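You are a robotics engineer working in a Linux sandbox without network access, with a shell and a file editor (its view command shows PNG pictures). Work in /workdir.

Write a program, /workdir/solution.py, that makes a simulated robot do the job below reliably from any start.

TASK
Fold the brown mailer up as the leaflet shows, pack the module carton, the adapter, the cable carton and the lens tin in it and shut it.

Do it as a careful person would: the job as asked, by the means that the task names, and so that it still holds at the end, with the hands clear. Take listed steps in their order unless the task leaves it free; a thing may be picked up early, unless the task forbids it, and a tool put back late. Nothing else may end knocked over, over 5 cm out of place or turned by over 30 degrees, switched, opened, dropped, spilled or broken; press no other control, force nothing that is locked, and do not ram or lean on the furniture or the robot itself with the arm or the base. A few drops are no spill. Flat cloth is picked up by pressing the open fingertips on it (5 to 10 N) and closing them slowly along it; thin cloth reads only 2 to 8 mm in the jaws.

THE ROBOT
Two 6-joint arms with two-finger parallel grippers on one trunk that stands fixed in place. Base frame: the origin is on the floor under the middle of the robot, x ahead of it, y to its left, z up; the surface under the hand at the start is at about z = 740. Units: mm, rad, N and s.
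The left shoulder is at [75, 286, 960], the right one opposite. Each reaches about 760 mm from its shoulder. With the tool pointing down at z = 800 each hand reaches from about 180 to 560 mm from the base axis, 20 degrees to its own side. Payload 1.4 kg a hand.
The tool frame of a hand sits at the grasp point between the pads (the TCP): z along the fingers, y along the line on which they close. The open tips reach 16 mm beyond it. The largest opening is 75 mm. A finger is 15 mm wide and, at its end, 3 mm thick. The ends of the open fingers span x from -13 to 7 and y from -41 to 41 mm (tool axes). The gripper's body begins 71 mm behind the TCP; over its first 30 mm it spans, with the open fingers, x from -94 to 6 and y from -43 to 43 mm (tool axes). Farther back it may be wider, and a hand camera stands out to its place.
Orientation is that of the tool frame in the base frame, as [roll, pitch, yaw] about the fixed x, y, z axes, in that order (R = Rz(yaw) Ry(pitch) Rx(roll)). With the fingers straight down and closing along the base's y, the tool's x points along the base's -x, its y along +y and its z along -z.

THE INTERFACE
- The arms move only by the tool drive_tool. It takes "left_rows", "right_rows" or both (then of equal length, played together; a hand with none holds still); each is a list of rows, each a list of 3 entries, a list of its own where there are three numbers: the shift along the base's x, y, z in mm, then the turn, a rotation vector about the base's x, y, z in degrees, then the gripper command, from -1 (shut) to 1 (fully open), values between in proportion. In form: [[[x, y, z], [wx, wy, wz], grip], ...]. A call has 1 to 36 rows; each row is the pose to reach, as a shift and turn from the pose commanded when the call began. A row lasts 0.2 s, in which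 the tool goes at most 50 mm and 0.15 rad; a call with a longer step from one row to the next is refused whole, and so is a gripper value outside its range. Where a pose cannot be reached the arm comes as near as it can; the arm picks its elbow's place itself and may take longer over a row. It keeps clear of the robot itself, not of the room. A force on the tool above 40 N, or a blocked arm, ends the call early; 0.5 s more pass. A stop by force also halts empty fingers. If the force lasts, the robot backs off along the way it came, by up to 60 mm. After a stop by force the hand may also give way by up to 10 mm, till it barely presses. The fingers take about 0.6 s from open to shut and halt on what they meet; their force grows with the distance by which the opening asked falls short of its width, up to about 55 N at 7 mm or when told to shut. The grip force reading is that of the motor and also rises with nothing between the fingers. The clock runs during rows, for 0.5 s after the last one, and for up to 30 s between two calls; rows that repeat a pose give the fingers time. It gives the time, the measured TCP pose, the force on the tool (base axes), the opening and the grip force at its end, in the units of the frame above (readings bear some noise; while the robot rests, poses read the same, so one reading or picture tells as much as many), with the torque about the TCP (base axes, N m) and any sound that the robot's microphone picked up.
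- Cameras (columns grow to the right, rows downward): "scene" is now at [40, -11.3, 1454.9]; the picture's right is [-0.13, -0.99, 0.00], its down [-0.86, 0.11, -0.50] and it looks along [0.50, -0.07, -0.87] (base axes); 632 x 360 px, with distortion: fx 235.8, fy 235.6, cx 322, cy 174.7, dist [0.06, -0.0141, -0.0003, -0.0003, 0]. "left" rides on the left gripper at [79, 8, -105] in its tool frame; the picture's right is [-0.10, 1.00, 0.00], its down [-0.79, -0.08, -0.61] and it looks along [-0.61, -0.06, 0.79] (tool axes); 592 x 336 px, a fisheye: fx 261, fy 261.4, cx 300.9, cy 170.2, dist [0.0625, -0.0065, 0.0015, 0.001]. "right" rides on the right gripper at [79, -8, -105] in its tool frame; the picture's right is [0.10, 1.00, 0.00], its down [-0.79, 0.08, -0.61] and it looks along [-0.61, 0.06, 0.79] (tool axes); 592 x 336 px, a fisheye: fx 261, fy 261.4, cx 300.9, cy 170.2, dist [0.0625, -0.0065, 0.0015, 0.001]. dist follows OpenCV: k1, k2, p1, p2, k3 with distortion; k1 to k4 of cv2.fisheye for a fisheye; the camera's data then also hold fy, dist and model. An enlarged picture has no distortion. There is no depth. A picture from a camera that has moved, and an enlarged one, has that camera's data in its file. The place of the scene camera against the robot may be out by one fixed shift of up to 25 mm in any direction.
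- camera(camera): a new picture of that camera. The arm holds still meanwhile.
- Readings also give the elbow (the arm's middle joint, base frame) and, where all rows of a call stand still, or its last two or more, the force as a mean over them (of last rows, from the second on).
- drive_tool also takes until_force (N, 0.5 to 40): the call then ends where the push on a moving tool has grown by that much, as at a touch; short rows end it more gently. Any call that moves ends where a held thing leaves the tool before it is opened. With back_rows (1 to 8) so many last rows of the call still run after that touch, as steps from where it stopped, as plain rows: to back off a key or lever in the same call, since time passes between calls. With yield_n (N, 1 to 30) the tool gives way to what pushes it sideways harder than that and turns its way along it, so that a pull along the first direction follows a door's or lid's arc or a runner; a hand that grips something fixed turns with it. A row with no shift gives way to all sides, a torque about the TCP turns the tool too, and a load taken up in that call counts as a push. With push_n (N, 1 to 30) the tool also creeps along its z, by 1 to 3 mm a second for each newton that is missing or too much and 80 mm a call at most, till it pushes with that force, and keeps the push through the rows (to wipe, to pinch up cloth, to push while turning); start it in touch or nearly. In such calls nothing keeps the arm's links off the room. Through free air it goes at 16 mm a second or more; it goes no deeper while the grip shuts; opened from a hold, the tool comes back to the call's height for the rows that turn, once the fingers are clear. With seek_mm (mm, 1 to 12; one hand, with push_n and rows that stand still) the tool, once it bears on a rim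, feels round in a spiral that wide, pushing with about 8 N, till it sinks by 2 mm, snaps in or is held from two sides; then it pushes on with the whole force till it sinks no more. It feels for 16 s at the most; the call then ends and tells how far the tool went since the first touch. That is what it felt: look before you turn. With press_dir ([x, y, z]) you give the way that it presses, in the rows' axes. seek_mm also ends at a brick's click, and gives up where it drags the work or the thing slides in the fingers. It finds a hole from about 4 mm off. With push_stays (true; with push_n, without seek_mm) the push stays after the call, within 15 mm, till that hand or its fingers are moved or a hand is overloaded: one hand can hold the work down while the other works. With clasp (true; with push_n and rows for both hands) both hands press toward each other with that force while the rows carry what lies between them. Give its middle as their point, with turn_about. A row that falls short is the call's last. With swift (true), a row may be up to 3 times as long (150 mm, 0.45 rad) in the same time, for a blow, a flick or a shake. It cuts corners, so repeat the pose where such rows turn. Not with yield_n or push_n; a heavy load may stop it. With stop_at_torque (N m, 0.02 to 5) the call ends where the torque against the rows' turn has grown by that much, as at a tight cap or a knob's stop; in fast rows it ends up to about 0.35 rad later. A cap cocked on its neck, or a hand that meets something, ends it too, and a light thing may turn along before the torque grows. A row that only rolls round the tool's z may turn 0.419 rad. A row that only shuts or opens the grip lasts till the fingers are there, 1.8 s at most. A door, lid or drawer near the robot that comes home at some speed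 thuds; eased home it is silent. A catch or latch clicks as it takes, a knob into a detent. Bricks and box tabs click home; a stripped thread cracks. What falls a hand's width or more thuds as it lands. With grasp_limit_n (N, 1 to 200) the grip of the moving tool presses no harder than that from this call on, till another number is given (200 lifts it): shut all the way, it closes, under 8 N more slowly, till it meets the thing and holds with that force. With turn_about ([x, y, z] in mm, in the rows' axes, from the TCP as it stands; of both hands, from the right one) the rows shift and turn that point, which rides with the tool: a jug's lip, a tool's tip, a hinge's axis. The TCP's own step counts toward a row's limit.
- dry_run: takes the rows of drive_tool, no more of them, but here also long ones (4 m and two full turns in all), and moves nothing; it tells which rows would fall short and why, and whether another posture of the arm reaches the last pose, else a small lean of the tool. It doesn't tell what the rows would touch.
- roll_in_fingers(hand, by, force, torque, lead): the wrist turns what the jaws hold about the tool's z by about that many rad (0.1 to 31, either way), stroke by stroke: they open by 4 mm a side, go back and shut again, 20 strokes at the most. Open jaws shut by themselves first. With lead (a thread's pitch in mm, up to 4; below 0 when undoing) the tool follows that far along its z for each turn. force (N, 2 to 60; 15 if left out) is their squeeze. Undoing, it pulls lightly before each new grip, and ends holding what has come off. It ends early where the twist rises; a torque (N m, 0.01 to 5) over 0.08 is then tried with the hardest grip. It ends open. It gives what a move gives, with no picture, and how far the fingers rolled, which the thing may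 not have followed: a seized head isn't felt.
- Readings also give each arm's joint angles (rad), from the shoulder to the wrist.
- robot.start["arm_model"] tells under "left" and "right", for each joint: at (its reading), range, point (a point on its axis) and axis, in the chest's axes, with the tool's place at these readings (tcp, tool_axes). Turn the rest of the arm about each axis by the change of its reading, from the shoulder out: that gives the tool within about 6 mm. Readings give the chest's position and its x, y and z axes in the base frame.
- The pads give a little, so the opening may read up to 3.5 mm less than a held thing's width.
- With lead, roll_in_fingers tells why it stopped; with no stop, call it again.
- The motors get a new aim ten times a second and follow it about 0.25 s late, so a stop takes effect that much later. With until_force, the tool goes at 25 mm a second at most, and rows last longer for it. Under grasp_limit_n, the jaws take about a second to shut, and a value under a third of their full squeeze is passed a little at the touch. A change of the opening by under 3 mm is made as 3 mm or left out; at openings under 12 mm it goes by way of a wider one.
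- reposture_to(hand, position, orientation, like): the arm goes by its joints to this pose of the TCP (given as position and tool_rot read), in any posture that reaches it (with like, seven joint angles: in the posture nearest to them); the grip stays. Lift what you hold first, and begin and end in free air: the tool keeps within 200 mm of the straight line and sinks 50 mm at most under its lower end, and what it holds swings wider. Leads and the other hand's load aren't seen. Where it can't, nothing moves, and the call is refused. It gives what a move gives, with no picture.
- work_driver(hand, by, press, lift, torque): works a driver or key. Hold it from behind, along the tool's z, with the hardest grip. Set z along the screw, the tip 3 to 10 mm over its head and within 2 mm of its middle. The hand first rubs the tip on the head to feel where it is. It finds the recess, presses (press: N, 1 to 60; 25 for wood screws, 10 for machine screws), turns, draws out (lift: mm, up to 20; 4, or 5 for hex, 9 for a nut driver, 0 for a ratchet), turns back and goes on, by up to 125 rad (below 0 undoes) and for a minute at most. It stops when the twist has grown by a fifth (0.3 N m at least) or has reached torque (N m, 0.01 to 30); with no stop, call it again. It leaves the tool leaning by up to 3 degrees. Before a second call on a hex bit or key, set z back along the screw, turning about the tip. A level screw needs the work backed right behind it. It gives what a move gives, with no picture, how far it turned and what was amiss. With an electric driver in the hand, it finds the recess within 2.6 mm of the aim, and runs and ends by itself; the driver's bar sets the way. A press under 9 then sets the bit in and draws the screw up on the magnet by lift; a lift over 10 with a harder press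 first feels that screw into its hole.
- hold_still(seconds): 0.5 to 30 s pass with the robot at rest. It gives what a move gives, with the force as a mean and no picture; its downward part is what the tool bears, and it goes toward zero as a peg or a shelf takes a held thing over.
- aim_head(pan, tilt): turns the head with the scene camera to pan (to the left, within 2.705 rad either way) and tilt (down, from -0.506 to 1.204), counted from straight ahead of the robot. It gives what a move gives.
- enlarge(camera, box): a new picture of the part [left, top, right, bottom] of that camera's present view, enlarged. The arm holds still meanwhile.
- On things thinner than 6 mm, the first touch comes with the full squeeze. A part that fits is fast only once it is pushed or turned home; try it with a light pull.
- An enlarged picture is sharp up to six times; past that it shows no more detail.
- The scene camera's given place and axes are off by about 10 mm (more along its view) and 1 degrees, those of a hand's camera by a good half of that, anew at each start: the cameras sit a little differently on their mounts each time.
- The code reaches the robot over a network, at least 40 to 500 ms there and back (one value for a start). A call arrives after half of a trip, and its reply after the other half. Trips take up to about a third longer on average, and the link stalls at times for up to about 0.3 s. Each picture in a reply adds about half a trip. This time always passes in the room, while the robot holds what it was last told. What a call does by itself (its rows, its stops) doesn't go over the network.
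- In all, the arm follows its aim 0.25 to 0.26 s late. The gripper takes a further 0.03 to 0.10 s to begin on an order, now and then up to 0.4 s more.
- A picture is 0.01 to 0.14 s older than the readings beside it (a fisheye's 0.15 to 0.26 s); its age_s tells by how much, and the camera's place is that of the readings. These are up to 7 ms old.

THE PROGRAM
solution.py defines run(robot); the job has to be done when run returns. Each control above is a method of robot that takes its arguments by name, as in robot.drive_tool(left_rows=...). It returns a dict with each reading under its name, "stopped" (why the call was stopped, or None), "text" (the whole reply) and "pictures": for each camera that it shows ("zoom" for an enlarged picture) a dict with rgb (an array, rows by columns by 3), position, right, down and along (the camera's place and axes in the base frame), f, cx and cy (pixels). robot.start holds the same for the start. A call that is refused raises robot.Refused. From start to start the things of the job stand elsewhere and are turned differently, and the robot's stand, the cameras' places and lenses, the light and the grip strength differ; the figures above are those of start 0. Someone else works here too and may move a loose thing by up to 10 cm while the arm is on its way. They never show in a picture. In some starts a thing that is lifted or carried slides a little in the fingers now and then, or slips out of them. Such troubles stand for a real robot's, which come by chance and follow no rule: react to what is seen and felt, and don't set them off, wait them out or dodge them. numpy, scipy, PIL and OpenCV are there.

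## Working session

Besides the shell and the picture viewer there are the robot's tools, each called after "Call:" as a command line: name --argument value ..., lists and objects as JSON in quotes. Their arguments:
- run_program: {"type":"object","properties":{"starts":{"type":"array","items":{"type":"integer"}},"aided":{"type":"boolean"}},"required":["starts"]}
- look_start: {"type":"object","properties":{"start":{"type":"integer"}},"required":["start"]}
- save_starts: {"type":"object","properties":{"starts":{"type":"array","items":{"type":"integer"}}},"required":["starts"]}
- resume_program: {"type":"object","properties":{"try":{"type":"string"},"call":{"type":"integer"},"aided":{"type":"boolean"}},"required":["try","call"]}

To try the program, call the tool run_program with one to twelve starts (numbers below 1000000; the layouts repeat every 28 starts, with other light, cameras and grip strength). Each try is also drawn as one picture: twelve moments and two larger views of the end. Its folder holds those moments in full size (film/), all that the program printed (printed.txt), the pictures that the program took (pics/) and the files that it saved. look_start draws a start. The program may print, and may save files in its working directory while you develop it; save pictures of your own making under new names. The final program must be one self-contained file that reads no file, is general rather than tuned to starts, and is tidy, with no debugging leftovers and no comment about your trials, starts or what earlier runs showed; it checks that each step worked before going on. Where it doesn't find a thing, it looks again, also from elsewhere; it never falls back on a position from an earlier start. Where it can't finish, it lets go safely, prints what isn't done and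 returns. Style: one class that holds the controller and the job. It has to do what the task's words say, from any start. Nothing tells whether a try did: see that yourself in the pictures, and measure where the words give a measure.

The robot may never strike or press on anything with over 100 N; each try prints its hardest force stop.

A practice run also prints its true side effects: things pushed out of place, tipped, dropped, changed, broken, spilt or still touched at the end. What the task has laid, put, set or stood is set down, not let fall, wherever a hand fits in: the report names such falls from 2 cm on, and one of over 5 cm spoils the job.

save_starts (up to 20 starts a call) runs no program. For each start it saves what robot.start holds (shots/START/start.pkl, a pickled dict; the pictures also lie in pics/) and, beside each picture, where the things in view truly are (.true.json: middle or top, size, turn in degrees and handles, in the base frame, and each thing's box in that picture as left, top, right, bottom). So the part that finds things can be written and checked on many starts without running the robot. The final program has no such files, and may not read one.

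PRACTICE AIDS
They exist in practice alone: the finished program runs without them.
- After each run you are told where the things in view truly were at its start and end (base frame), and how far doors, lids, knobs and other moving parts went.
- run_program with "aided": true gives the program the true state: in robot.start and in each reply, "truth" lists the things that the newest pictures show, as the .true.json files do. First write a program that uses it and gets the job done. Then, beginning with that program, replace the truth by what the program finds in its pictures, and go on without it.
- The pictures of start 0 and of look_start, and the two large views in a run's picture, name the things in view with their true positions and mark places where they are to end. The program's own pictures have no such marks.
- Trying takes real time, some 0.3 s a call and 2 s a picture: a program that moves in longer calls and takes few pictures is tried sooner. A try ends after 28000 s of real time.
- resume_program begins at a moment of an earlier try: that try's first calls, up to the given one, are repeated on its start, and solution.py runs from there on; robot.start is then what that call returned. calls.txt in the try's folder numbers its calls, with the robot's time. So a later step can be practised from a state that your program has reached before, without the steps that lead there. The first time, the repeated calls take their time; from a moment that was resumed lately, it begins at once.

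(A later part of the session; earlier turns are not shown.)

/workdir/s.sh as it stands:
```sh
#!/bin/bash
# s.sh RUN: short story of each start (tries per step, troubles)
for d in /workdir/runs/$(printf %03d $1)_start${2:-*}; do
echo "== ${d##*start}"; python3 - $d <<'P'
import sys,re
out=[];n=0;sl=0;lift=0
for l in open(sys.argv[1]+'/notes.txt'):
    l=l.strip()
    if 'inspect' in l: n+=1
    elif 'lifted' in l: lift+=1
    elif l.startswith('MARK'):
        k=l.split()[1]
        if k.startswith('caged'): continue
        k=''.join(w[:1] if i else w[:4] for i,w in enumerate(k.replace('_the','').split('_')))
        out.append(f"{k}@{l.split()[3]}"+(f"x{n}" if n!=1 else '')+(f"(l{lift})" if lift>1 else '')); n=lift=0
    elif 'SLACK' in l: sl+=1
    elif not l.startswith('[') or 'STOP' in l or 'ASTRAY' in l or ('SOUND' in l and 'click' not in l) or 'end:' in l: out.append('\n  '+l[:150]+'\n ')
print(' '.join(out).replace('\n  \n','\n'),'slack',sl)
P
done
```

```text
truly, at the start (base frame, mm): brown mailer middle [370.0, -34.0, 741.0], turned -82.0 degrees; module carton middle [398.0, 260.0, 752.0], turned -173.0 degrees; brown mailer inside top [374.0, -34.0, 743.0], turned -82.0 degrees; adapter middle [593.0, 224.0, 749.0], turned 175.0 degrees; cable carton middle [380.0, -377.0, 748.0], turned 88.0 degrees; lens tin middle [603.0, -204.0, 750.0], turned 48.0 degrees; brown mailer right front ear middle [304.0, -165.0, 741.0], turned to -0.0 degrees (shut 90.0, open 0.0); brown mailer right outer wall middle [388.0, -160.0, 741.0], turned to -0.0 degrees (shut 90.0, open 0.0); brown mailer front wall middle [286.0, -46.0, 741.0], turned to 0.0 degrees (shut 90.0, open 0.0); brown mailer right wall top middle [393.0, -193.0, 741.0], turned to 0.0 degrees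 (shut 90.0, open 0.0); brown mailer left wall top middle [348.0, 124.0, 741.0], turned to 0.0 degrees (shut 90.0, open 0.0); brown mailer left outer wall middle [352.0, 92.0, 741.0], turned to -0.0 degrees (shut 90.0, open 0.0); brown mailer left front ear middle [270.0, 72.0, 741.0], turned to -0.0 degrees (shut 90.0, open 0.0); brown mailer left inner wall middle [343.0, 155.0, 741.0], turned to 0.0 degrees (shut 90.0, open 0.0); brown mailer right inner wall middle [397.0, -224.0, 741.0], turned to 0.0 degrees (shut 90.0, open 0.0); brown mailer right back ear middle [471.0, -141.0, 741.0], turned to 0.0 degrees (shut 90.0, open 0.0)
truly, at the end (base frame, mm): brown mailer middle [394.0, -17.0, 741.0], turned -88.0 degrees; module carton middle [418.0, 20.0, 755.0], turned -178.0 degrees; adapter middle [367.0, 12.0, 752.0], turned -178.0 degrees; lens tin middle [370.0, -58.0, 753.0], turned 43.0 degrees; power lead middle [355.0, 457.0, 742.0]; power lead middle [355.0, 552.0, 742.0]; power plug middle [469.0, 433.0, 746.0], turned -90.0 degrees; power plug middle [469.0, 482.0, 746.0], turned -90.0 degrees; power plug middle [469.0, 528.0, 746.0], turned -90.0 degrees; power plug middle [469.0, 577.0, 746.0], turned -90.0 degrees; brown mailer right wall top middle [397.0, -112.0, 800.0], turned to 81.4 degrees (shut 90.0, open 0.0); brown mailer right outer wall middle [397.0, -115.0, 771.0], turned to 89.6 degrees (shut 90.0, open 0.0); brown mailer right inner wall middle [397.0, -108.0, 772.0], turned to 97.8 degrees (shut 90.0, open 0.0); power plug middle [469.0, 625.0, 746.0], turned -90.0 degrees; brown mailer right lid wing middle [397.0, -100.0, 776.0], turned to 99.4 degrees (shut 90.0, open 0.0); brown mailer left wall top middle [392.0, 78.0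, 799.0], turned to 94.0 degrees (shut 90.0, open 0.0)
truly, parts that move: brown mailer right front ear turns from 90 (shut) to 0 (open) degrees: -0 at the start, -13.5 to 145.2 on the way, 89.5 at the end; brown mailer right outer wall turns from 90 (shut) to 0 (open) degrees: -0 at the start, -0 to 90.4 on the way, 89.6 at the end; brown mailer front wall turns from 90 (shut) to 0 (open) degrees: 0 at the start, 0 to 141.3 on the way, 89.3 at the end; brown mailer right wall top turns from 90 (shut) to 0 (open) degrees: 0 at the start, 0 to 114.3 on the way, 81.4 at the end; brown mailer left wall top turns from 90 (shut) to 0 (open) degrees: 0 at the start, 0 to 113.8 on the way, 94 at the end; brown mailer left outer wall turns from 90 (shut) to 0 (open) degrees: -0 at the start, -0 to 90.5 on the way, 89.6 at the end; brown mailer left front ear turns from 90 (shut) to 0 (open) degrees: -0 at the start, -13.5 to 147.8 on the way, 89.5 at the end; brown mailer left inner wall turns from 90 (shut) to 0 (open) degrees: 0 at the start, -1 to 109.9 on the way, 86.4 at the end
real time 1108 cpu 86

start 22: the program ran to its end; ended at 1111 s after 491 calls; force stops 0; side effects: none; picture: runs/077_start22/film.png
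truly, at the start (base frame, mm): brown mailer middle [412.0, -28.0, 741.0], turned -84.0 degrees; module carton middle [461.0, 290.0, 752.0], turned 171.0 degrees; brown mailer inside top [416.0, -28.0, 743.0], turned -84.0 degrees; adapter middle [561.0, 253.0, 749.0], turned -27.0 degrees; cable carton middle [342.0, -373.0, 748.0], turned -92.0 degrees; lens tin middle [613.0, -226.0, 750.0], turned 114.0 degrees; brown mailer left inner wall middle [391.0, 162.0, 741.0], turned to 0.0 degrees (shut 90.0, open 0.0); brown mailer left wall top middle [395.0, 131.0, 741.0], turned to 0.0 degrees (shut 90.0, open 0.0); brown mailer left outer wall middle [398.0, 98.0, 741.0], turned to -0.0 degrees (shut 90.0, open 0.0); brown mailer left front ear middle [315.0, 82.0, 741.0], turned to -0.0 degrees (shut 90.0, open 0.0); brown mailer left back ear middle [483.0, 100.0, 741.0], turned to 0.0 degrees (shut 90.0, open 0.0); brown mailer front wall middle [327.0, -38.0, 741.0], turned to 0.0 degrees (shut 90.0, open 0.0); brown mailer right front ear middle [342.0, -157.0, 741.0], turned to -0.0 degrees (shut 90.0, open 0.0); brown mailer left lid wing middle [570.0, 98.0, 741.0], turned to 0.0 degrees (shut 90.0, open 0.0); brown mailer back wall middle [497.0, -19.0, 741.0], turned to -0.0 degrees (shut 90.0, open 0.0); power lead middle [405.0, 407.0, 742.0]
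truly, at the end (base frame, mm): brown mailer middle [424.0, -4.0, 741.0], turned -89.0 degrees; adapter middle [401.0, 27.0, 752.0], turned 1.0 degrees; lens tin middle [401.0, -44.0, 753.0], turned 106.0 degrees; power lead middle [405.0, 407.0, 742.0]; power lead middle [405.0, 502.0, 742.0]; power plug middle [519.0, 384.0, 746.0], turned -90.0 degrees; power plug middle [519.0, 432.0, 746.0], turned -90.0 degrees; power plug middle [519.0, 479.0, 746.0], turned -90.0 degrees; power plug middle [519.0, 527.0, 746.0], turned -90.0 degrees; power plug middle [519.0, 575.0, 746.0], turned -90.0 degrees; brown mailer left wall top middle [422.0, 92.0, 800.0], turned to 88.3 degrees (shut 90.0, open 0.0); brown mailer right wall top middle [425.0, -99.0, 800.0], turned to 85.0 degrees (shut 90.0, open 0.0); brown mailer left outer wall middle [422.0, 95.0, 771.0], turned to 89.6 degrees (shut 90.0, open 0.0); brown mailer left inner wall middle [422.0, 88.0, 771.0], turned to 91.8 degrees (shut 90.0, open 0.0); brown mailer right outer wall middle [426.0, -102.0, 771.0], turned to 89.5 degrees (shut 90.0, open 0.0); brown mailer left lid wing middle [423.0, 82.0, 776.0], turned to 93.6 degrees (shut 90.0, open 0.0)
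truly, parts that move: brown mailer left inner wall turns from 90 (shut) to 0 (open) degrees: 0 at the start, -0.9 to 109.7 on the way, 91.8 at the end; brown mailer left wall top turns from 90 (shut) to 0 (open) degrees: 0 at the start, 0 to 111.9 on the way, 88.3 at the end; brown mailer left outer wall turns from 90 (shut) to 0 (open) degrees: -0 at the start, -0 to 90.5 on the way, 89.6 at the end; brown mailer left front ear turns from 90 (shut) to 0 (open) degrees: -0 at the start, -17.3 to 148 on the way, 89.5 at the end; brown mailer left back ear turns from 90 (shut) to 0 (open) degrees: 0 at the start, -27.8 to 156.4 on the way, 89.5 at the end; brown mailer front wall turns from 90 (shut) to 0 (open) degrees: 0 at the start, 0 to 142.6 on the way, 89.5 at the end; brown mailer right front ear turns from 90 (shut) to 0 (open) degrees: -0 at the start, -17.3 to 148.4 on the way, 89.5 at the end; brown mailer left lid wing turns from 90 (shut) to 0 (open) degrees: 0 at the start, 0 to 162.7 on the way, 93.6 at the end
real time 998 cpu 74

start 23: the program ran to its end; ended at 1006 s after 504 calls; force stops 0; side effects: none; picture: runs/077_start23/film.png
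truly, at the start (base frame, mm): brown mailer middle [446.0, -72.0, 741.0], turned -66.0 degrees; module carton middle [473.0, 197.0, 752.0], turned -71.0 degrees; brown mailer inside top [450.0, -70.0, 743.0], turned -66.0 degrees; adapter middle [607.0, 213.0, 749.0], turned 46.0 degrees; cable carton middle [671.0, -278.0, 748.0], turned -119.0 degrees; lens tin middle [413.0, -322.0, 750.0], turned 152.0 degrees; power lead middle [405.0, 452.0, 742.0]; power lead middle [405.0, 357.0, 742.0]; power plug middle [519.0, 428.0, 746.0], turned -90.0 degrees; power plug middle [519.0, 477.0, 746.0], turned -90.0 degrees; power plug middle [519.0, 382.0, 746.0], turned -90.0 degrees; power plug middle [519.0, 525.0, 746.0], turned -90.0 degrees; power plug middle [519.0, 333.0, 746.0], turned -90.0 degrees; brown mailer right front ear middle [417.0, -216.0, 741.0], turned to -0.0 degrees (shut 90.0, open 0.0); brown mailer right inner wall middle [523.0, -248.0, 741.0], turned to 0.0 degrees (shut 90.0, open 0.0); brown mailer right wall top middle [510.0, -219.0, 741.0], turned to 0.0 degrees (shut 90.0, open 0.0)
truly, at the end (base frame, mm): adapter middle [346.0, 26.0, 752.0], turned -3.0 degrees; power lead middle [405.0, 357.0, 742.0]; power lead middle [405.0, 452.0, 742.0]; power plug middle [519.0, 382.0, 746.0], turned -90.0 degrees; power plug middle [519.0, 428.0, 746.0], turned -90.0 degrees; power plug middle [519.0, 333.0, 746.0], turned -90.0 degrees; power plug middle [519.0, 477.0, 746.0], turned -90.0 degrees; brown mailer right wall top middle [369.0, -100.0, 800.0], turned to 82.0 degrees (shut 90.0, open 0.0); power plug middle [519.0, 525.0, 746.0], turned -90.0 degrees; brown mailer left wall top middle [373.0, 90.0, 799.0], turned to 92.7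 degrees (shut 90.0, open 0.0); brown mailer right outer wall middle [369.0, -103.0, 771.0], turned to 89.6 degrees (shut 90.0, open 0.0); brown mailer left outer wall middle [373.0, 94.0, 771.0], turned to 89.6 degrees (shut 90.0, open 0.0); brown mailer right inner wall middle [369.0, -96.0, 772.0], turned to 97.2 degrees (shut 90.0, open 0.0); brown mailer left inner wall middle [373.0, 87.0, 771.0], turned to 87.4 degrees (shut 90.0, open 0.0); brown mailer right lid wing middle [370.0, -89.0, 776.0], turned to 98.7 degrees (shut 90.0, open 0.0); brown mailer left lid wing middle [374.0, 79.0, 776.0], turned to 98.9 degrees (shut 90.0, open 0.0)
truly, parts that move: brown mailer right front ear turns from 90 (shut) to 0 (open) degrees: -0 at the start, -16.8 to 147.6 on the way, 89.5 at the end; brown mailer right inner wall turns from 90 (shut) to 0 (open) degrees: 0 at the start, -1.3 to 98.2 on the way, 97.2 at the end; brown mailer right wall top turns from 90 (shut) to 0 (open) degrees: 0 at the start, 0 to 121.1 on the way, 82 at the end; brown mailer front wall turns from 90 (shut) to 0 (open) degrees: 0 at the start, 0 to 142.4 on the way, 89.5 at the end; brown mailer left inner wall turns from 90 (shut) to 0 (open) degrees: 0 at the start, -2.1 to 108.7 on the way, 87.4 at the end; brown mailer left wall top turns from 90 (shut) to 0 (open) degrees: 0 at the start, 0 to 114.2 on the way, 92.7 at the end; brown mailer right outer wall turns from 90 (shut) to 0 (open) degrees: -0 at the start, -0 to 90.6 on the way, 89.6 at the end; brown mailer left outer wall turns from 90 (shut) to 0 (open) degrees: -0 at the start, -0 to 90.5 on the way, 89.6 at the end
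real time 1014 cpu 82

start 25: the program ran to its end; ended at 989 s after 476 calls; force stops 0; side effects: none; picture: runs/077_start25/film.png
truly, at the start (base frame, mm): brown mailer middle [441.0, 19.0, 741.0], turned -76.0 degrees; module carton middle [426.0, 339.0, 752.0], turned 44.0 degrees; brown mailer inside top [445.0, 19.0, 743.0], turned -76.0 degrees; adapter middle [510.0, 243.0, 749.0], turned -102.0 degrees; cable carton middle [413.0, -360.0, 748.0], turned -101.0 degrees; lens tin middle [503.0, -301.0, 750.0], turned -3.0 degrees; brown mailer left wall top middle [403.0, 174.0, 741.0], turned to 0.0 degrees (shut 90.0, open 0.0); brown mailer left front ear middle [331.0, 115.0, 741.0], turned to -0.0 degrees (shut 90.0, open 0.0); brown mailer left outer wall middle [411.0, 142.0, 741.0], turned to -0.0 degrees (shut 90.0, open 0.0); brown mailer left inner wall middle [395.0, 205.0, 741.0], turned to 0.0 degrees (shut 90.0, open 0.0); brown mailer right front ear middle [388.0, -118.0, 741.0], turned to -0.0 degrees (shut 90.0, open 0.0); brown mailer front wall middle [358.0, -2.0, 741.0], turned to 0.0 degrees (shut 90.0, open 0.0); brown mailer left back ear middle [494.0, 155.0, 741.0], turned to 0.0 degrees (shut 90.0, open 0.0); brown mailer right outer wall middle [472.0, -105.0, 741.0], turned to -0.0 degrees (shut 90.0, open 0.0); brown mailer right wall top middle [479.0, -137.0, 741.0], turned to 0.0 degrees (shut 90.0, open 0.0); brown mailer right inner wall middle [487.0, -168.0, 741.0], turned to 0.0 degrees (shut 90.0, open 0.0)
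truly, at the end (base frame, mm): adapter middle [351.0, 33.0, 752.0], turned 1.0 degrees; cable carton middle [403.0, -33.0, 751.0], turned 2.0 degrees; lens tin middle [358.0, -38.0, 753.0], turned 6.0 degrees; power lead middle [405.0, 457.0, 742.0]; power lead middle [405.0, 552.0, 742.0]; power plug middle [519.0, 433.0, 746.0], turned -90.0 degrees; power plug middle [519.0, 482.0, 746.0], turned -90.0 degrees; brown mailer right wall top middle [382.0, -93.0, 800.0], turned to 84.9 degrees (shut 90.0, open 0.0); power plug middle [519.0, 528.0, 746.0], turned -90.0 degrees; brown mailer left wall top middle [377.0, 97.0, 799.0], turned to 94.1 degrees (shut 90.0, open 0.0); brown mailer right outer wall middle [382.0, -97.0, 771.0], turned to 89.5 degrees (shut 90.0, open 0.0); brown mailer left outer wall middle [377.0, 100.0, 771.0], turned to 89.5 degrees (shut 90.0, open 0.0); brown mailer right inner wall middle [382.0, -90.0, 772.0], turned to 94.3 degrees (shut 90.0, open 0.0); brown mailer left inner wall middle [377.0, 93.0, 771.0], turned to 85.3 degrees (shut 90.0, open 0.0); power plug middle [519.0, 577.0, 746.0], turned -90.0 degrees; brown mailer right lid wing middle [382.0, -82.0, 776.0], turned to 99.3 degrees (shut 90.0, open 0.0)
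truly, parts that move: brown mailer left wall top turns from 90 (shut) to 0 (open) degrees: 0 at the start, 0 to 113.6 on the way, 94.1 at the end; brown mailer left front ear turns from 90 (shut) to 0 (open) degrees: -0 at the start, -13.7 to 146.4 on the way, 89.5 at the end; brown mailer left outer wall turns from 90 (shut) to 0 (open) degrees: -0 at the start, -0 to 90.5 on the way, 89.5 at the end; brown mailer left inner wall turns from 90 (shut) to 0 (open) degrees: 0 at the start, -1.5 to 97.7 on the way, 85.3 at the end; brown mailer right front ear turns from 90 (shut) to 0 (open) degrees: -0 at the start, -13.7 to 146.8 on the way, 89.5 at the end; brown mailer front wall turns from 90 (shut) to 0 (open) degrees: 0 at the start, -0.1 to 141.4 on the way, 89.5 at the end; brown mailer left back ear turns from 90 (shut) to 0 (open) degrees: 0 at the start, -19.2 to 156.3 on the way, 89.5 at the end; brown mailer right outer wall turns from 90 (shut) to 0 (open) degrees: -0 at the start, -0 to 90.4 on the way, 89.5 at the end
real time 970 cpu 80

start 26: the program ran to its end; ended at 1013 s after 500 calls; force stops 0; side effects: none; picture: runs/077_start26/film.png
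truly, at the start (base frame, mm): brown mailer middle [449.0, 66.0, 741.0], turned -94.0 degrees; module carton middle [530.0, 408.0, 752.0], turned -109.0 degrees; brown mailer inside top [453.0, 66.0, 743.0], turned -94.0 degrees; adapter middle [663.0, 355.0, 749.0], turned 122.0 degrees; cable carton middle [625.0, -183.0, 748.0], turned -25.0 degrees; lens tin middle [552.0, -140.0, 750.0], turned -57.0 degrees; brown mailer left front ear middle [375.0, 192.0, 741.0], turned to -0.0 degrees (shut 90.0, open 0.0); brown mailer left outer wall middle [459.0, 193.0, 741.0], turned to -0.0 degrees (shut 90.0, open 0.0); brown mailer left wall top middle [462.0, 225.0, 741.0], turned to 0.0 degrees (shut 90.0, open 0.0); brown mailer left inner wall middle [464.0, 257.0, 741.0], turned to 0.0 degrees (shut 90.0, open 0.0); brown mailer front wall middle [364.0, 72.0, 741.0], turned to 0.0 degrees (shut 90.0, open 0.0); brown mailer left back ear middle [542.0, 179.0, 741.0], turned to 0.0 degrees (shut 90.0, open 0.0); brown mailer back wall middle [535.0, 59.0, 741.0], turned to -0.0 degrees (shut 90.0, open 0.0); brown mailer right front ear middle [356.0, -47.0, 741.0], turned to -0.0 degrees (shut 90.0, open 0.0); brown mailer right outer wall middle [440.0, -61.0, 741.0], turned to -0.0 degrees (shut 90.0, open 0.0); brown mailer left lid wing middle [627.0, 161.0, 741.0], turned to 0.0 degrees (shut 90.0, open 0.0)
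truly, at the end (base frame, mm): brown mailer middle [422.0, -3.0, 741.0], turned -88.0 degrees; adapter middle [398.0, 26.0, 752.0], turned -177.0 degrees; cable carton middle [452.0, -42.0, 751.0], turned 3.0 degrees; power lead middle [455.0, 507.0, 742.0]; power lead middle [455.0, 602.0, 742.0]; brown mailer right wall top middle [426.0, -98.0, 800.0], turned to 83.7 degrees (shut 90.0, open 0.0); brown mailer left wall top middle [417.0, 92.0, 799.0], turned to 92.1 degrees (shut 90.0, open 0.0); power plug middle [569.0, 483.0, 746.0], turned -90.0 degrees; brown mailer right outer wall middle [426.0, -101.0, 771.0], turned to 89.6 degrees (shut 90.0, open 0.0); brown mailer left outer wall middle [417.0, 96.0, 771.0], turned to 89.6 degrees (shut 90.0, open 0.0); brown mailer right inner wall middle [426.0, -94.0, 772.0], turned to 95.6 degrees (shut 90.0, open 0.0); brown mailer left inner wall middle [418.0, 89.0, 771.0], turned to 88.3 degrees (shut 90.0, open 0.0); brown mailer right lid wing middle [426.0, -86.0, 776.0], turned to 99.1 degrees (shut 90.0, open 0.0); power plug middle [569.0, 532.0, 746.0], turned -90.0 degrees; brown mailer left lid wing middle [418.0, 83.0, 776.0], turned to 94.1 degrees (shut 90.0, open 0.0); power plug middle [569.0, 578.0, 746.0], turned -90.0 degrees
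truly, parts that move: brown mailer left front ear turns from 90 (shut) to 0 (open) degrees: -0 at the start, -16.7 to 148.3 on the way, 89.5 at the end; brown mailer left outer wall turns from 90 (shut) to 0 (open) degrees: -0 at the start, -0 to 90.5 on the way, 89.6 at the end; brown mailer left wall top turns from 90 (shut) to 0 (open) degrees: 0 at the start, 0 to 121.4 on the way, 92.1 at the end; brown mailer left inner wall turns from 90 (shut) to 0 (open) degrees: 0 at the start, -1.6 to 109.6 on the way, 88.3 at the end; brown mailer front wall turns from 90 (shut) to 0 (open) degrees: 0 at the start, -0.1 to 142.4 on the way, 89.4 at the end; brown mailer left back ear turns from 90 (shut) to 0 (open) degrees: 0 at the start, -19.4 to 155.8 on the way, 89.5 at the end; brown mailer back wall turns from 90 (shut) to 0 (open) degrees: -0 at the start, -0 to 144.8 on the way, 91 at the end; brown mailer right front ear turns from 90 (shut) to 0 (open) degrees: -0 at the start, -16.7 to 149.7 on the way, 89.5 at the end
real time 969 cpu 89

start 27: the program ran to its end; ended at 792 s after 412 calls; force stops 1, the hardest at 40 N; side effects: none; picture: runs/077_start27/film.png
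truly, at the start (base frame, mm): brown mailer middle [410.0, -9.0, 741.0], turned -69.0 degrees; module carton middle [495.0, 318.0, 752.0], turned 120.0 degrees; brown mailer inside top [414.0, -7.0, 743.0], turned -69.0 degrees; adapter middle [598.0, 270.0, 749.0], turned -57.0 degrees; cable carton middle [584.0, -377.0, 748.0], turned 13.0 degrees; lens tin middle [455.0, -285.0, 750.0], turned -86.0 degrees; brown mailer left inner wall middle [341.0, 170.0, 741.0], turned to 0.0 degrees (shut 90.0, open 0.0); brown mailer left wall top middle [353.0, 141.0, 741.0], turned to 0.0 degrees (shut 90.0, open 0.0); brown mailer left outer wall middle [364.0, 110.0, 741.0], turned to -0.0 degrees (shut 90.0, open 0.0); brown mailer left front ear middle [289.0, 73.0, 741.0], turned to -0.0 degrees (shut 90.0, open 0.0); brown mailer left back ear middle [446.0, 134.0, 741.0], turned to 0.0 degrees (shut 90.0, open 0.0); brown mailer front wall middle [331.0, -39.0, 741.0], turned to 0.0 degrees (shut 90.0, open 0.0); brown mailer right front ear middle [375.0, -151.0, 741.0], turned to -0.0 degrees (shut 90.0, open 0.0); brown mailer back wall middle [490.0, 22.0, 741.0], turned to -0.0 degrees (shut 90.0, open 0.0); brown mailer left lid wing middle [530.0, 154.0, 741.0], turned to 0.0 degrees (shut 90.0, open 0.0); brown mailer right outer wall middle [456.0, -127.0, 741.0], turned to -0.0 degrees (shut 90.0, open 0.0)
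truly, at the end (base frame, mm): brown mailer middle [372.0, 5.0, 741.0], turned -93.0 degrees; module carton middle [399.0, 38.0, 755.0], turned -3.0 degrees; brown mailer inside top [376.0, 5.0, 743.0], turned -93.0 degrees; adapter middle [610.0, 293.0, 769.0], turned -59.0 degrees; cable carton middle [584.0, -377.0, 748.0], turned 13.0 degrees; lens tin middle [453.0, -334.0, 750.0], turned -89.0 degrees; power lead middle [405.0, 457.0, 742.0]; power lead middle [405.0, 552.0, 742.0]; brown mailer left lid wing middle [433.0, 111.0, 855.0], turned to -1.3 degrees (shut 90.0, open 0.0); power plug middle [519.0, 434.0, 746.0], turned -90.0 degrees; brown mailer left wall top middle [377.0, 100.0, 800.0], turned to 82.9 degrees (shut 90.0, open 0.0); power plug middle [519.0, 482.0, 746.0], turned -90.0 degrees; brown mailer right lid wing middle [423.0, -106.0, 855.0], turned to -1.4 degrees (shut 90.0, open 0.0); brown mailer left outer wall middle [377.0, 103.0, 771.0], turned to 89.6 degrees (shut 90.0, open 0.0); brown mailer left inner wall middle [377.0, 96.0, 772.0], turned to 96.4 degrees (shut 90.0, open 0.0); power plug middle [519.0, 529.0, 746.0], turned -90.0 degrees
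truly, parts that move: brown mailer left inner wall turns from 90 (shut) to 0 (open) degrees: 0 at the start, -1.9 to 98.8 on the way, 96.4 at the end; brown mailer left wall top turns from 90 (shut) to 0 (open) degrees: 0 at the start, 0 to 114.6 on the way, 82.9 at the end; brown mailer left outer wall turns from 90 (shut) to 0 (open) degrees: -0 at the start, -0 to 90.4 on the way, 89.6 at the end; brown mailer left front ear turns from 90 (shut) to 0 (open) degrees: -0 at the start, -14.6 to 146.3 on the way, 89.5 at the end; brown mailer left back ear turns from 90 (shut) to 0 (open) degrees: 0 at the start, -18.8 to 156 on the way, 89.5 at the end; brown mailer front wall turns from 90 (shut) to 0 (open) degrees: 0 at the start, 0 to 141.8 on the way, 89.3 at the end; brown mailer right front ear turns from 90 (shut) to 0 (open) degrees: -0 at the start, -14.6 to 147.3 on the way, 89.6 at the end; brown mailer back wall turns from 90 (shut) to 0 (open) degrees: -0 at the start, -0 to 144.6 on the way, 89.2 at the end
real time 814 cpu 78
```

```bash
cd /workdir; ./s.sh 77
```

```text
== 15
read@151x4 raisfw@184 raisbw@200 foldre@216 foldle@232 rolllw@278 rollrw@318 packmc@349 packa@395x2 packcc@415 packlt@436 foldlw@450 foldrw@469 shutl@521x2 
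  The mailer is folded, packed and shut.
  [523] end: F=90 L=92 lI=86 lO=90 lT=94 lW=97 rI=97 rO=90 rT=82 rW=100
  slack 0
== 16
read@148x3 raisfw@181 raisbw@198 foldre@214 foldle@230 rolllw@280(l2) rollrw@327(l2) packmc@356 packa@380 packcc@398 packlt@421 foldlw@435 foldrw@451 shutl@497x2 
  The mailer is folded, packed and shut.
  [499] end: lO=90 lT=92 rI=98 rO=90 rT=81 rW=100
  slack 0
== 17
read@144x3 raisfw@178 raisbw@195 foldre@212 foldle@228 rolllw@278(l2) rollrw@329(l3) packmc@359 packa@383 packcc@417x2 packlt@437 foldlw@451 foldrw@469 
  [520] ASTRAY right [-36.37, -12.96, -40.18]
  shutl@543x3 
  The mailer is folded, packed and shut.
  [545] end: lO=90 lT=89 rI=97 rO=90 rT=82 rW=100
  slack 1
== 18
read@131x4 raisfw@164 raisbw@177 foldre@193 foldle@209 rolllw@255 rollrw@297 packmc@327 packa@345 packcc@367 packlt@419x4 foldlw@433 foldrw@451 shutl@494x2 
  The mailer is folded, packed and shut.
  [496] end: lI=88 lO=90 lT=92 lW=98 rI=91 rO=90 rT=88 rW=99
  slack 0
== 19
read@148x4 raisfw@181 raisbw@198 foldre@214 foldle@230 rolllw@284(l3) 
  rolling the right wall: the card slips off the right hand
  rollrw@352x2(l4) packmc@382 packa@403 packcc@450x2 
  Given up: packing the lens tin did not succeed in 8 tries. Not done: packing the things; shutting the lid
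  [525] end: lT=81 lfe=90 rT=83 box[425,-2,741] -91 t0
  slack 0
== 20
read@183x9 raisfw@219(l2) raisbw@232 foldre@248 foldle@264 rolllw@315(l2) rollrw@359(l2) packmc@389 packa@413 packcc@430 packlt@452 foldlw@466 foldrw@484 shutl@536x2 
  The mailer is folded, packed and shut.
  [538] end: lT=94 rI=98 rO=90 rT=81 rW=99 box[394,-17,741] -88 t0
  slack 0
== 22
read@123 raisfw@160(l2) raisbw@174 foldre@190 foldle@206 rolllw@255(l2) rollrw@303(l3) packmc@334 packa@358 packcc@381 packlt@402 foldlw@416 foldrw@434 shutl@489x2 
  The mailer is folded, packed and shut.
  [491] end: lI=92 lO=90 lT=88 lW=94 rO=90 rT=85 box[424,-4,741] -89 t0
  slack 0
== 23
read@113x2 raisfw@147 raisbw@160 foldre@176 foldle@192 rolllw@243(l2) rollrw@286(l2) packmc@314 packa@353x2 packcc@402x2 packlt@421 foldlw@436 foldrw@452 shutl@502x2 
  The mailer is folded, packed and shut.
  [504] end: lI=87 lO=90 lT=93 lW=99 rI=97 rO=90 rT=82 rW=99
  slack 0
== 25
read@123x3 raisfw@156 raisbw@169 foldre@185 foldle@201 rolllw@251(l2) rollrw@300(l2) packmc@329 packa@353 packcc@375 packlt@396 foldlw@410 foldrw@428 shutl@474x2 
  The mailer is folded, packed and shut.
  [476] end: lI=85 lO=90 lT=94 rI=94 rO=90 rT=85 rW=99
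  slack 0
== 26
read@139x3 raisfw@172 raisbw@185 foldre@201 foldle@217 rolllw@262 rollrw@302 packmc@332 packa@381x2 packcc@402 packlt@421 foldlw@435 foldrw@452 shutl@498x2 
  The mailer is folded, packed and shut.
  [500] end: lI=88 lO=90 lT=92 lW=94 rI=96 rO=90 rT=84 rW=99 box[422,-3,741] -88 t0
  slack 0
== 27
read@102 raisfw@135 raisbw@148 foldre@164 foldle@180 rolllw@234(l2) rollrw@280(l2) packmc@310 
  [319] STOP stopped in row 2 (left hand): the force on the tool passed its limit at 40 N (the readings
  packing the adapter: a move was cut short: stopped in row 2 (left hand): the force on the tool passed its limit at 40 N (the readings are from after t
  Given up: packing the adapter did not succeed in 8 tries. Not done: packing the things; shutting the lid
  [412] end: lI=96 lO=90 lT=83 lfe=90 box[372,5,741] -93 t0
  slack 0
== 3
read@204x12 raisfw@237 raisbw@254 foldre@270 foldle@286 rolllw@338(l2) rollrw@383(l2) packmc@441x2 packa@462 packcc@483 packlt@500 foldlw@514 foldrw@533 shutl@579x2 
  The mailer is folded, packed and shut.
  [581] end: F=89 lI=86 lO=90 lT=94 lW=95 rI=95 rO=90 rT=84 rW=99 rbe=90 box[419,25,741] -90 t0
  slack 0
```

```bash
cd /workdir && wc -l src/*.py && ls && cat build.py && cat n.sh s.sh
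```

```text
   423 src/a_head.py
   191 src/aa_card.py
   196 src/ab_items.py
   362 src/b_ctl.py
   485 src/c_fold.py
   294 src/d_pack.py
   111 src/dev.py
   152 src/e_slide.py
    85 src/f_job.py
  2299 total
a1.py
a2.py
a3.py
a4.py
a5.py
build.py
c1.py
c2.py
c3.py
c4.py
c5.py
c6.py
core.py
e.py
e1.py
ed.py
fake.py
g3.py
geo.py
jumps.py
lg.py
lib.py
model.py
mont.py
n.sh
off.py
off2.py
off3.py
opt.py
pics
reach.py
runs
s.sh
shots
solution.py
src
start0
sv.py
t.py
t1.py
t2.py
tmp
tx.py
v.py
vz.py
w.py
wa.py
x.py
x1.py
x2.py
xfull.py
"""build.py EXPERIMENT [RUN:START:MARK ...]: dev solution.py (and core.py for offline use)"""
import sys,glob,base64,zlib,pickle
src=''.join(open(f).read() for f in sorted(glob.glob('/workdir/src/[a-z]*_*.py')))+open('/workdir/src/dev.py').read()
open('/workdir/core.py','w').write(src+'\nSTATE=None\n')
if len(sys.argv)>1:
    st={}
    for a in sys.argv[2:]:
        r,ss,mark=a.split(':')
        for s in ss.split(','):
            d=f'/workdir/runs/{int(r):03d}_start{s}'; raw=open(f'{d}/mark_{mark}.pkl','rb').read()
            n,m=pickle.loads(raw)
            st[tuple(m['reading']['left_joint angles'])+(m['reading']['clock'],)]=base64.b64encode(zlib.compress(raw)).decode(); print('resume',d[14:],'call',n)
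    open('/workdir/solution.py','w').write(src+'\n\n'+open(sys.argv[1]).read()+f'\nSTATE={st!r}\n')
#!/bin/bash
# n.sh RUN START [FROM_CALL]: notes
f=$(ls -d /workdir/runs/$(printf %03d $1)_start$2)/notes.txt
grep -v '^    \|Traceback' $f | grep -v 'spot .* None 0.[89]' | grep -v '^  File' | awk -v n=${3:-0} '{ if (match($0,/^\[[0-9]+\]/)) k=substr($0,2,RLENGTH-2)+0; if (k>=n) print }' | sed 's/, /,/g; s/\.0\b//g; s/  */ /g' | sed -E "s/ (lbe|rbe|lfe|rfe|lO|rO|F|B)=(8[7-9]|9[01])\b//g; s/ (lT|rT|lI|rI)=(8[4-9]|9[0-6])\b//g" | cut -c1-${W:-170}
#!/bin/bash
# s.sh RUN: short story of each start (tries per step, troubles)
for d in /workdir/runs/$(printf %03d $1)_start${2:-*}; do
echo "== ${d##*start}"; python3 - $d <<'P'
import sys,re
out=[];n=0;sl=0;lift=0
for l in open(sys.argv[1]+'/notes.txt'):
    l=l.strip()
    if 'inspect' in l: n+=1
    elif 'lifted' in l: lift+=1
    elif l.startswith('MARK'):
        k=l.split()[1]
        if k.startswith('caged'): continue
        k=''.join(w[:1] if i else w[:4] for i,w in enumerate(k.replace('_the','').split('_')))
        out.append(f"{k}@{l.split()[3]}"+(f"x{n}" if n!=1 else '')+(f"(l{lift})" if lift>1 else '')); n=lift=0
    elif 'SLACK' in l: sl+=1
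    elif not l.startswith('[') or 'STOP' in l or 'ASTRAY' in l or ('SOUND' in l and 'click' not in l) or 'end:' in l: out.append('\n  '+l[:150]+'\n ')
print(' '.join(out).replace('\n  \n','\n'),'slack',sl)
P
done
```

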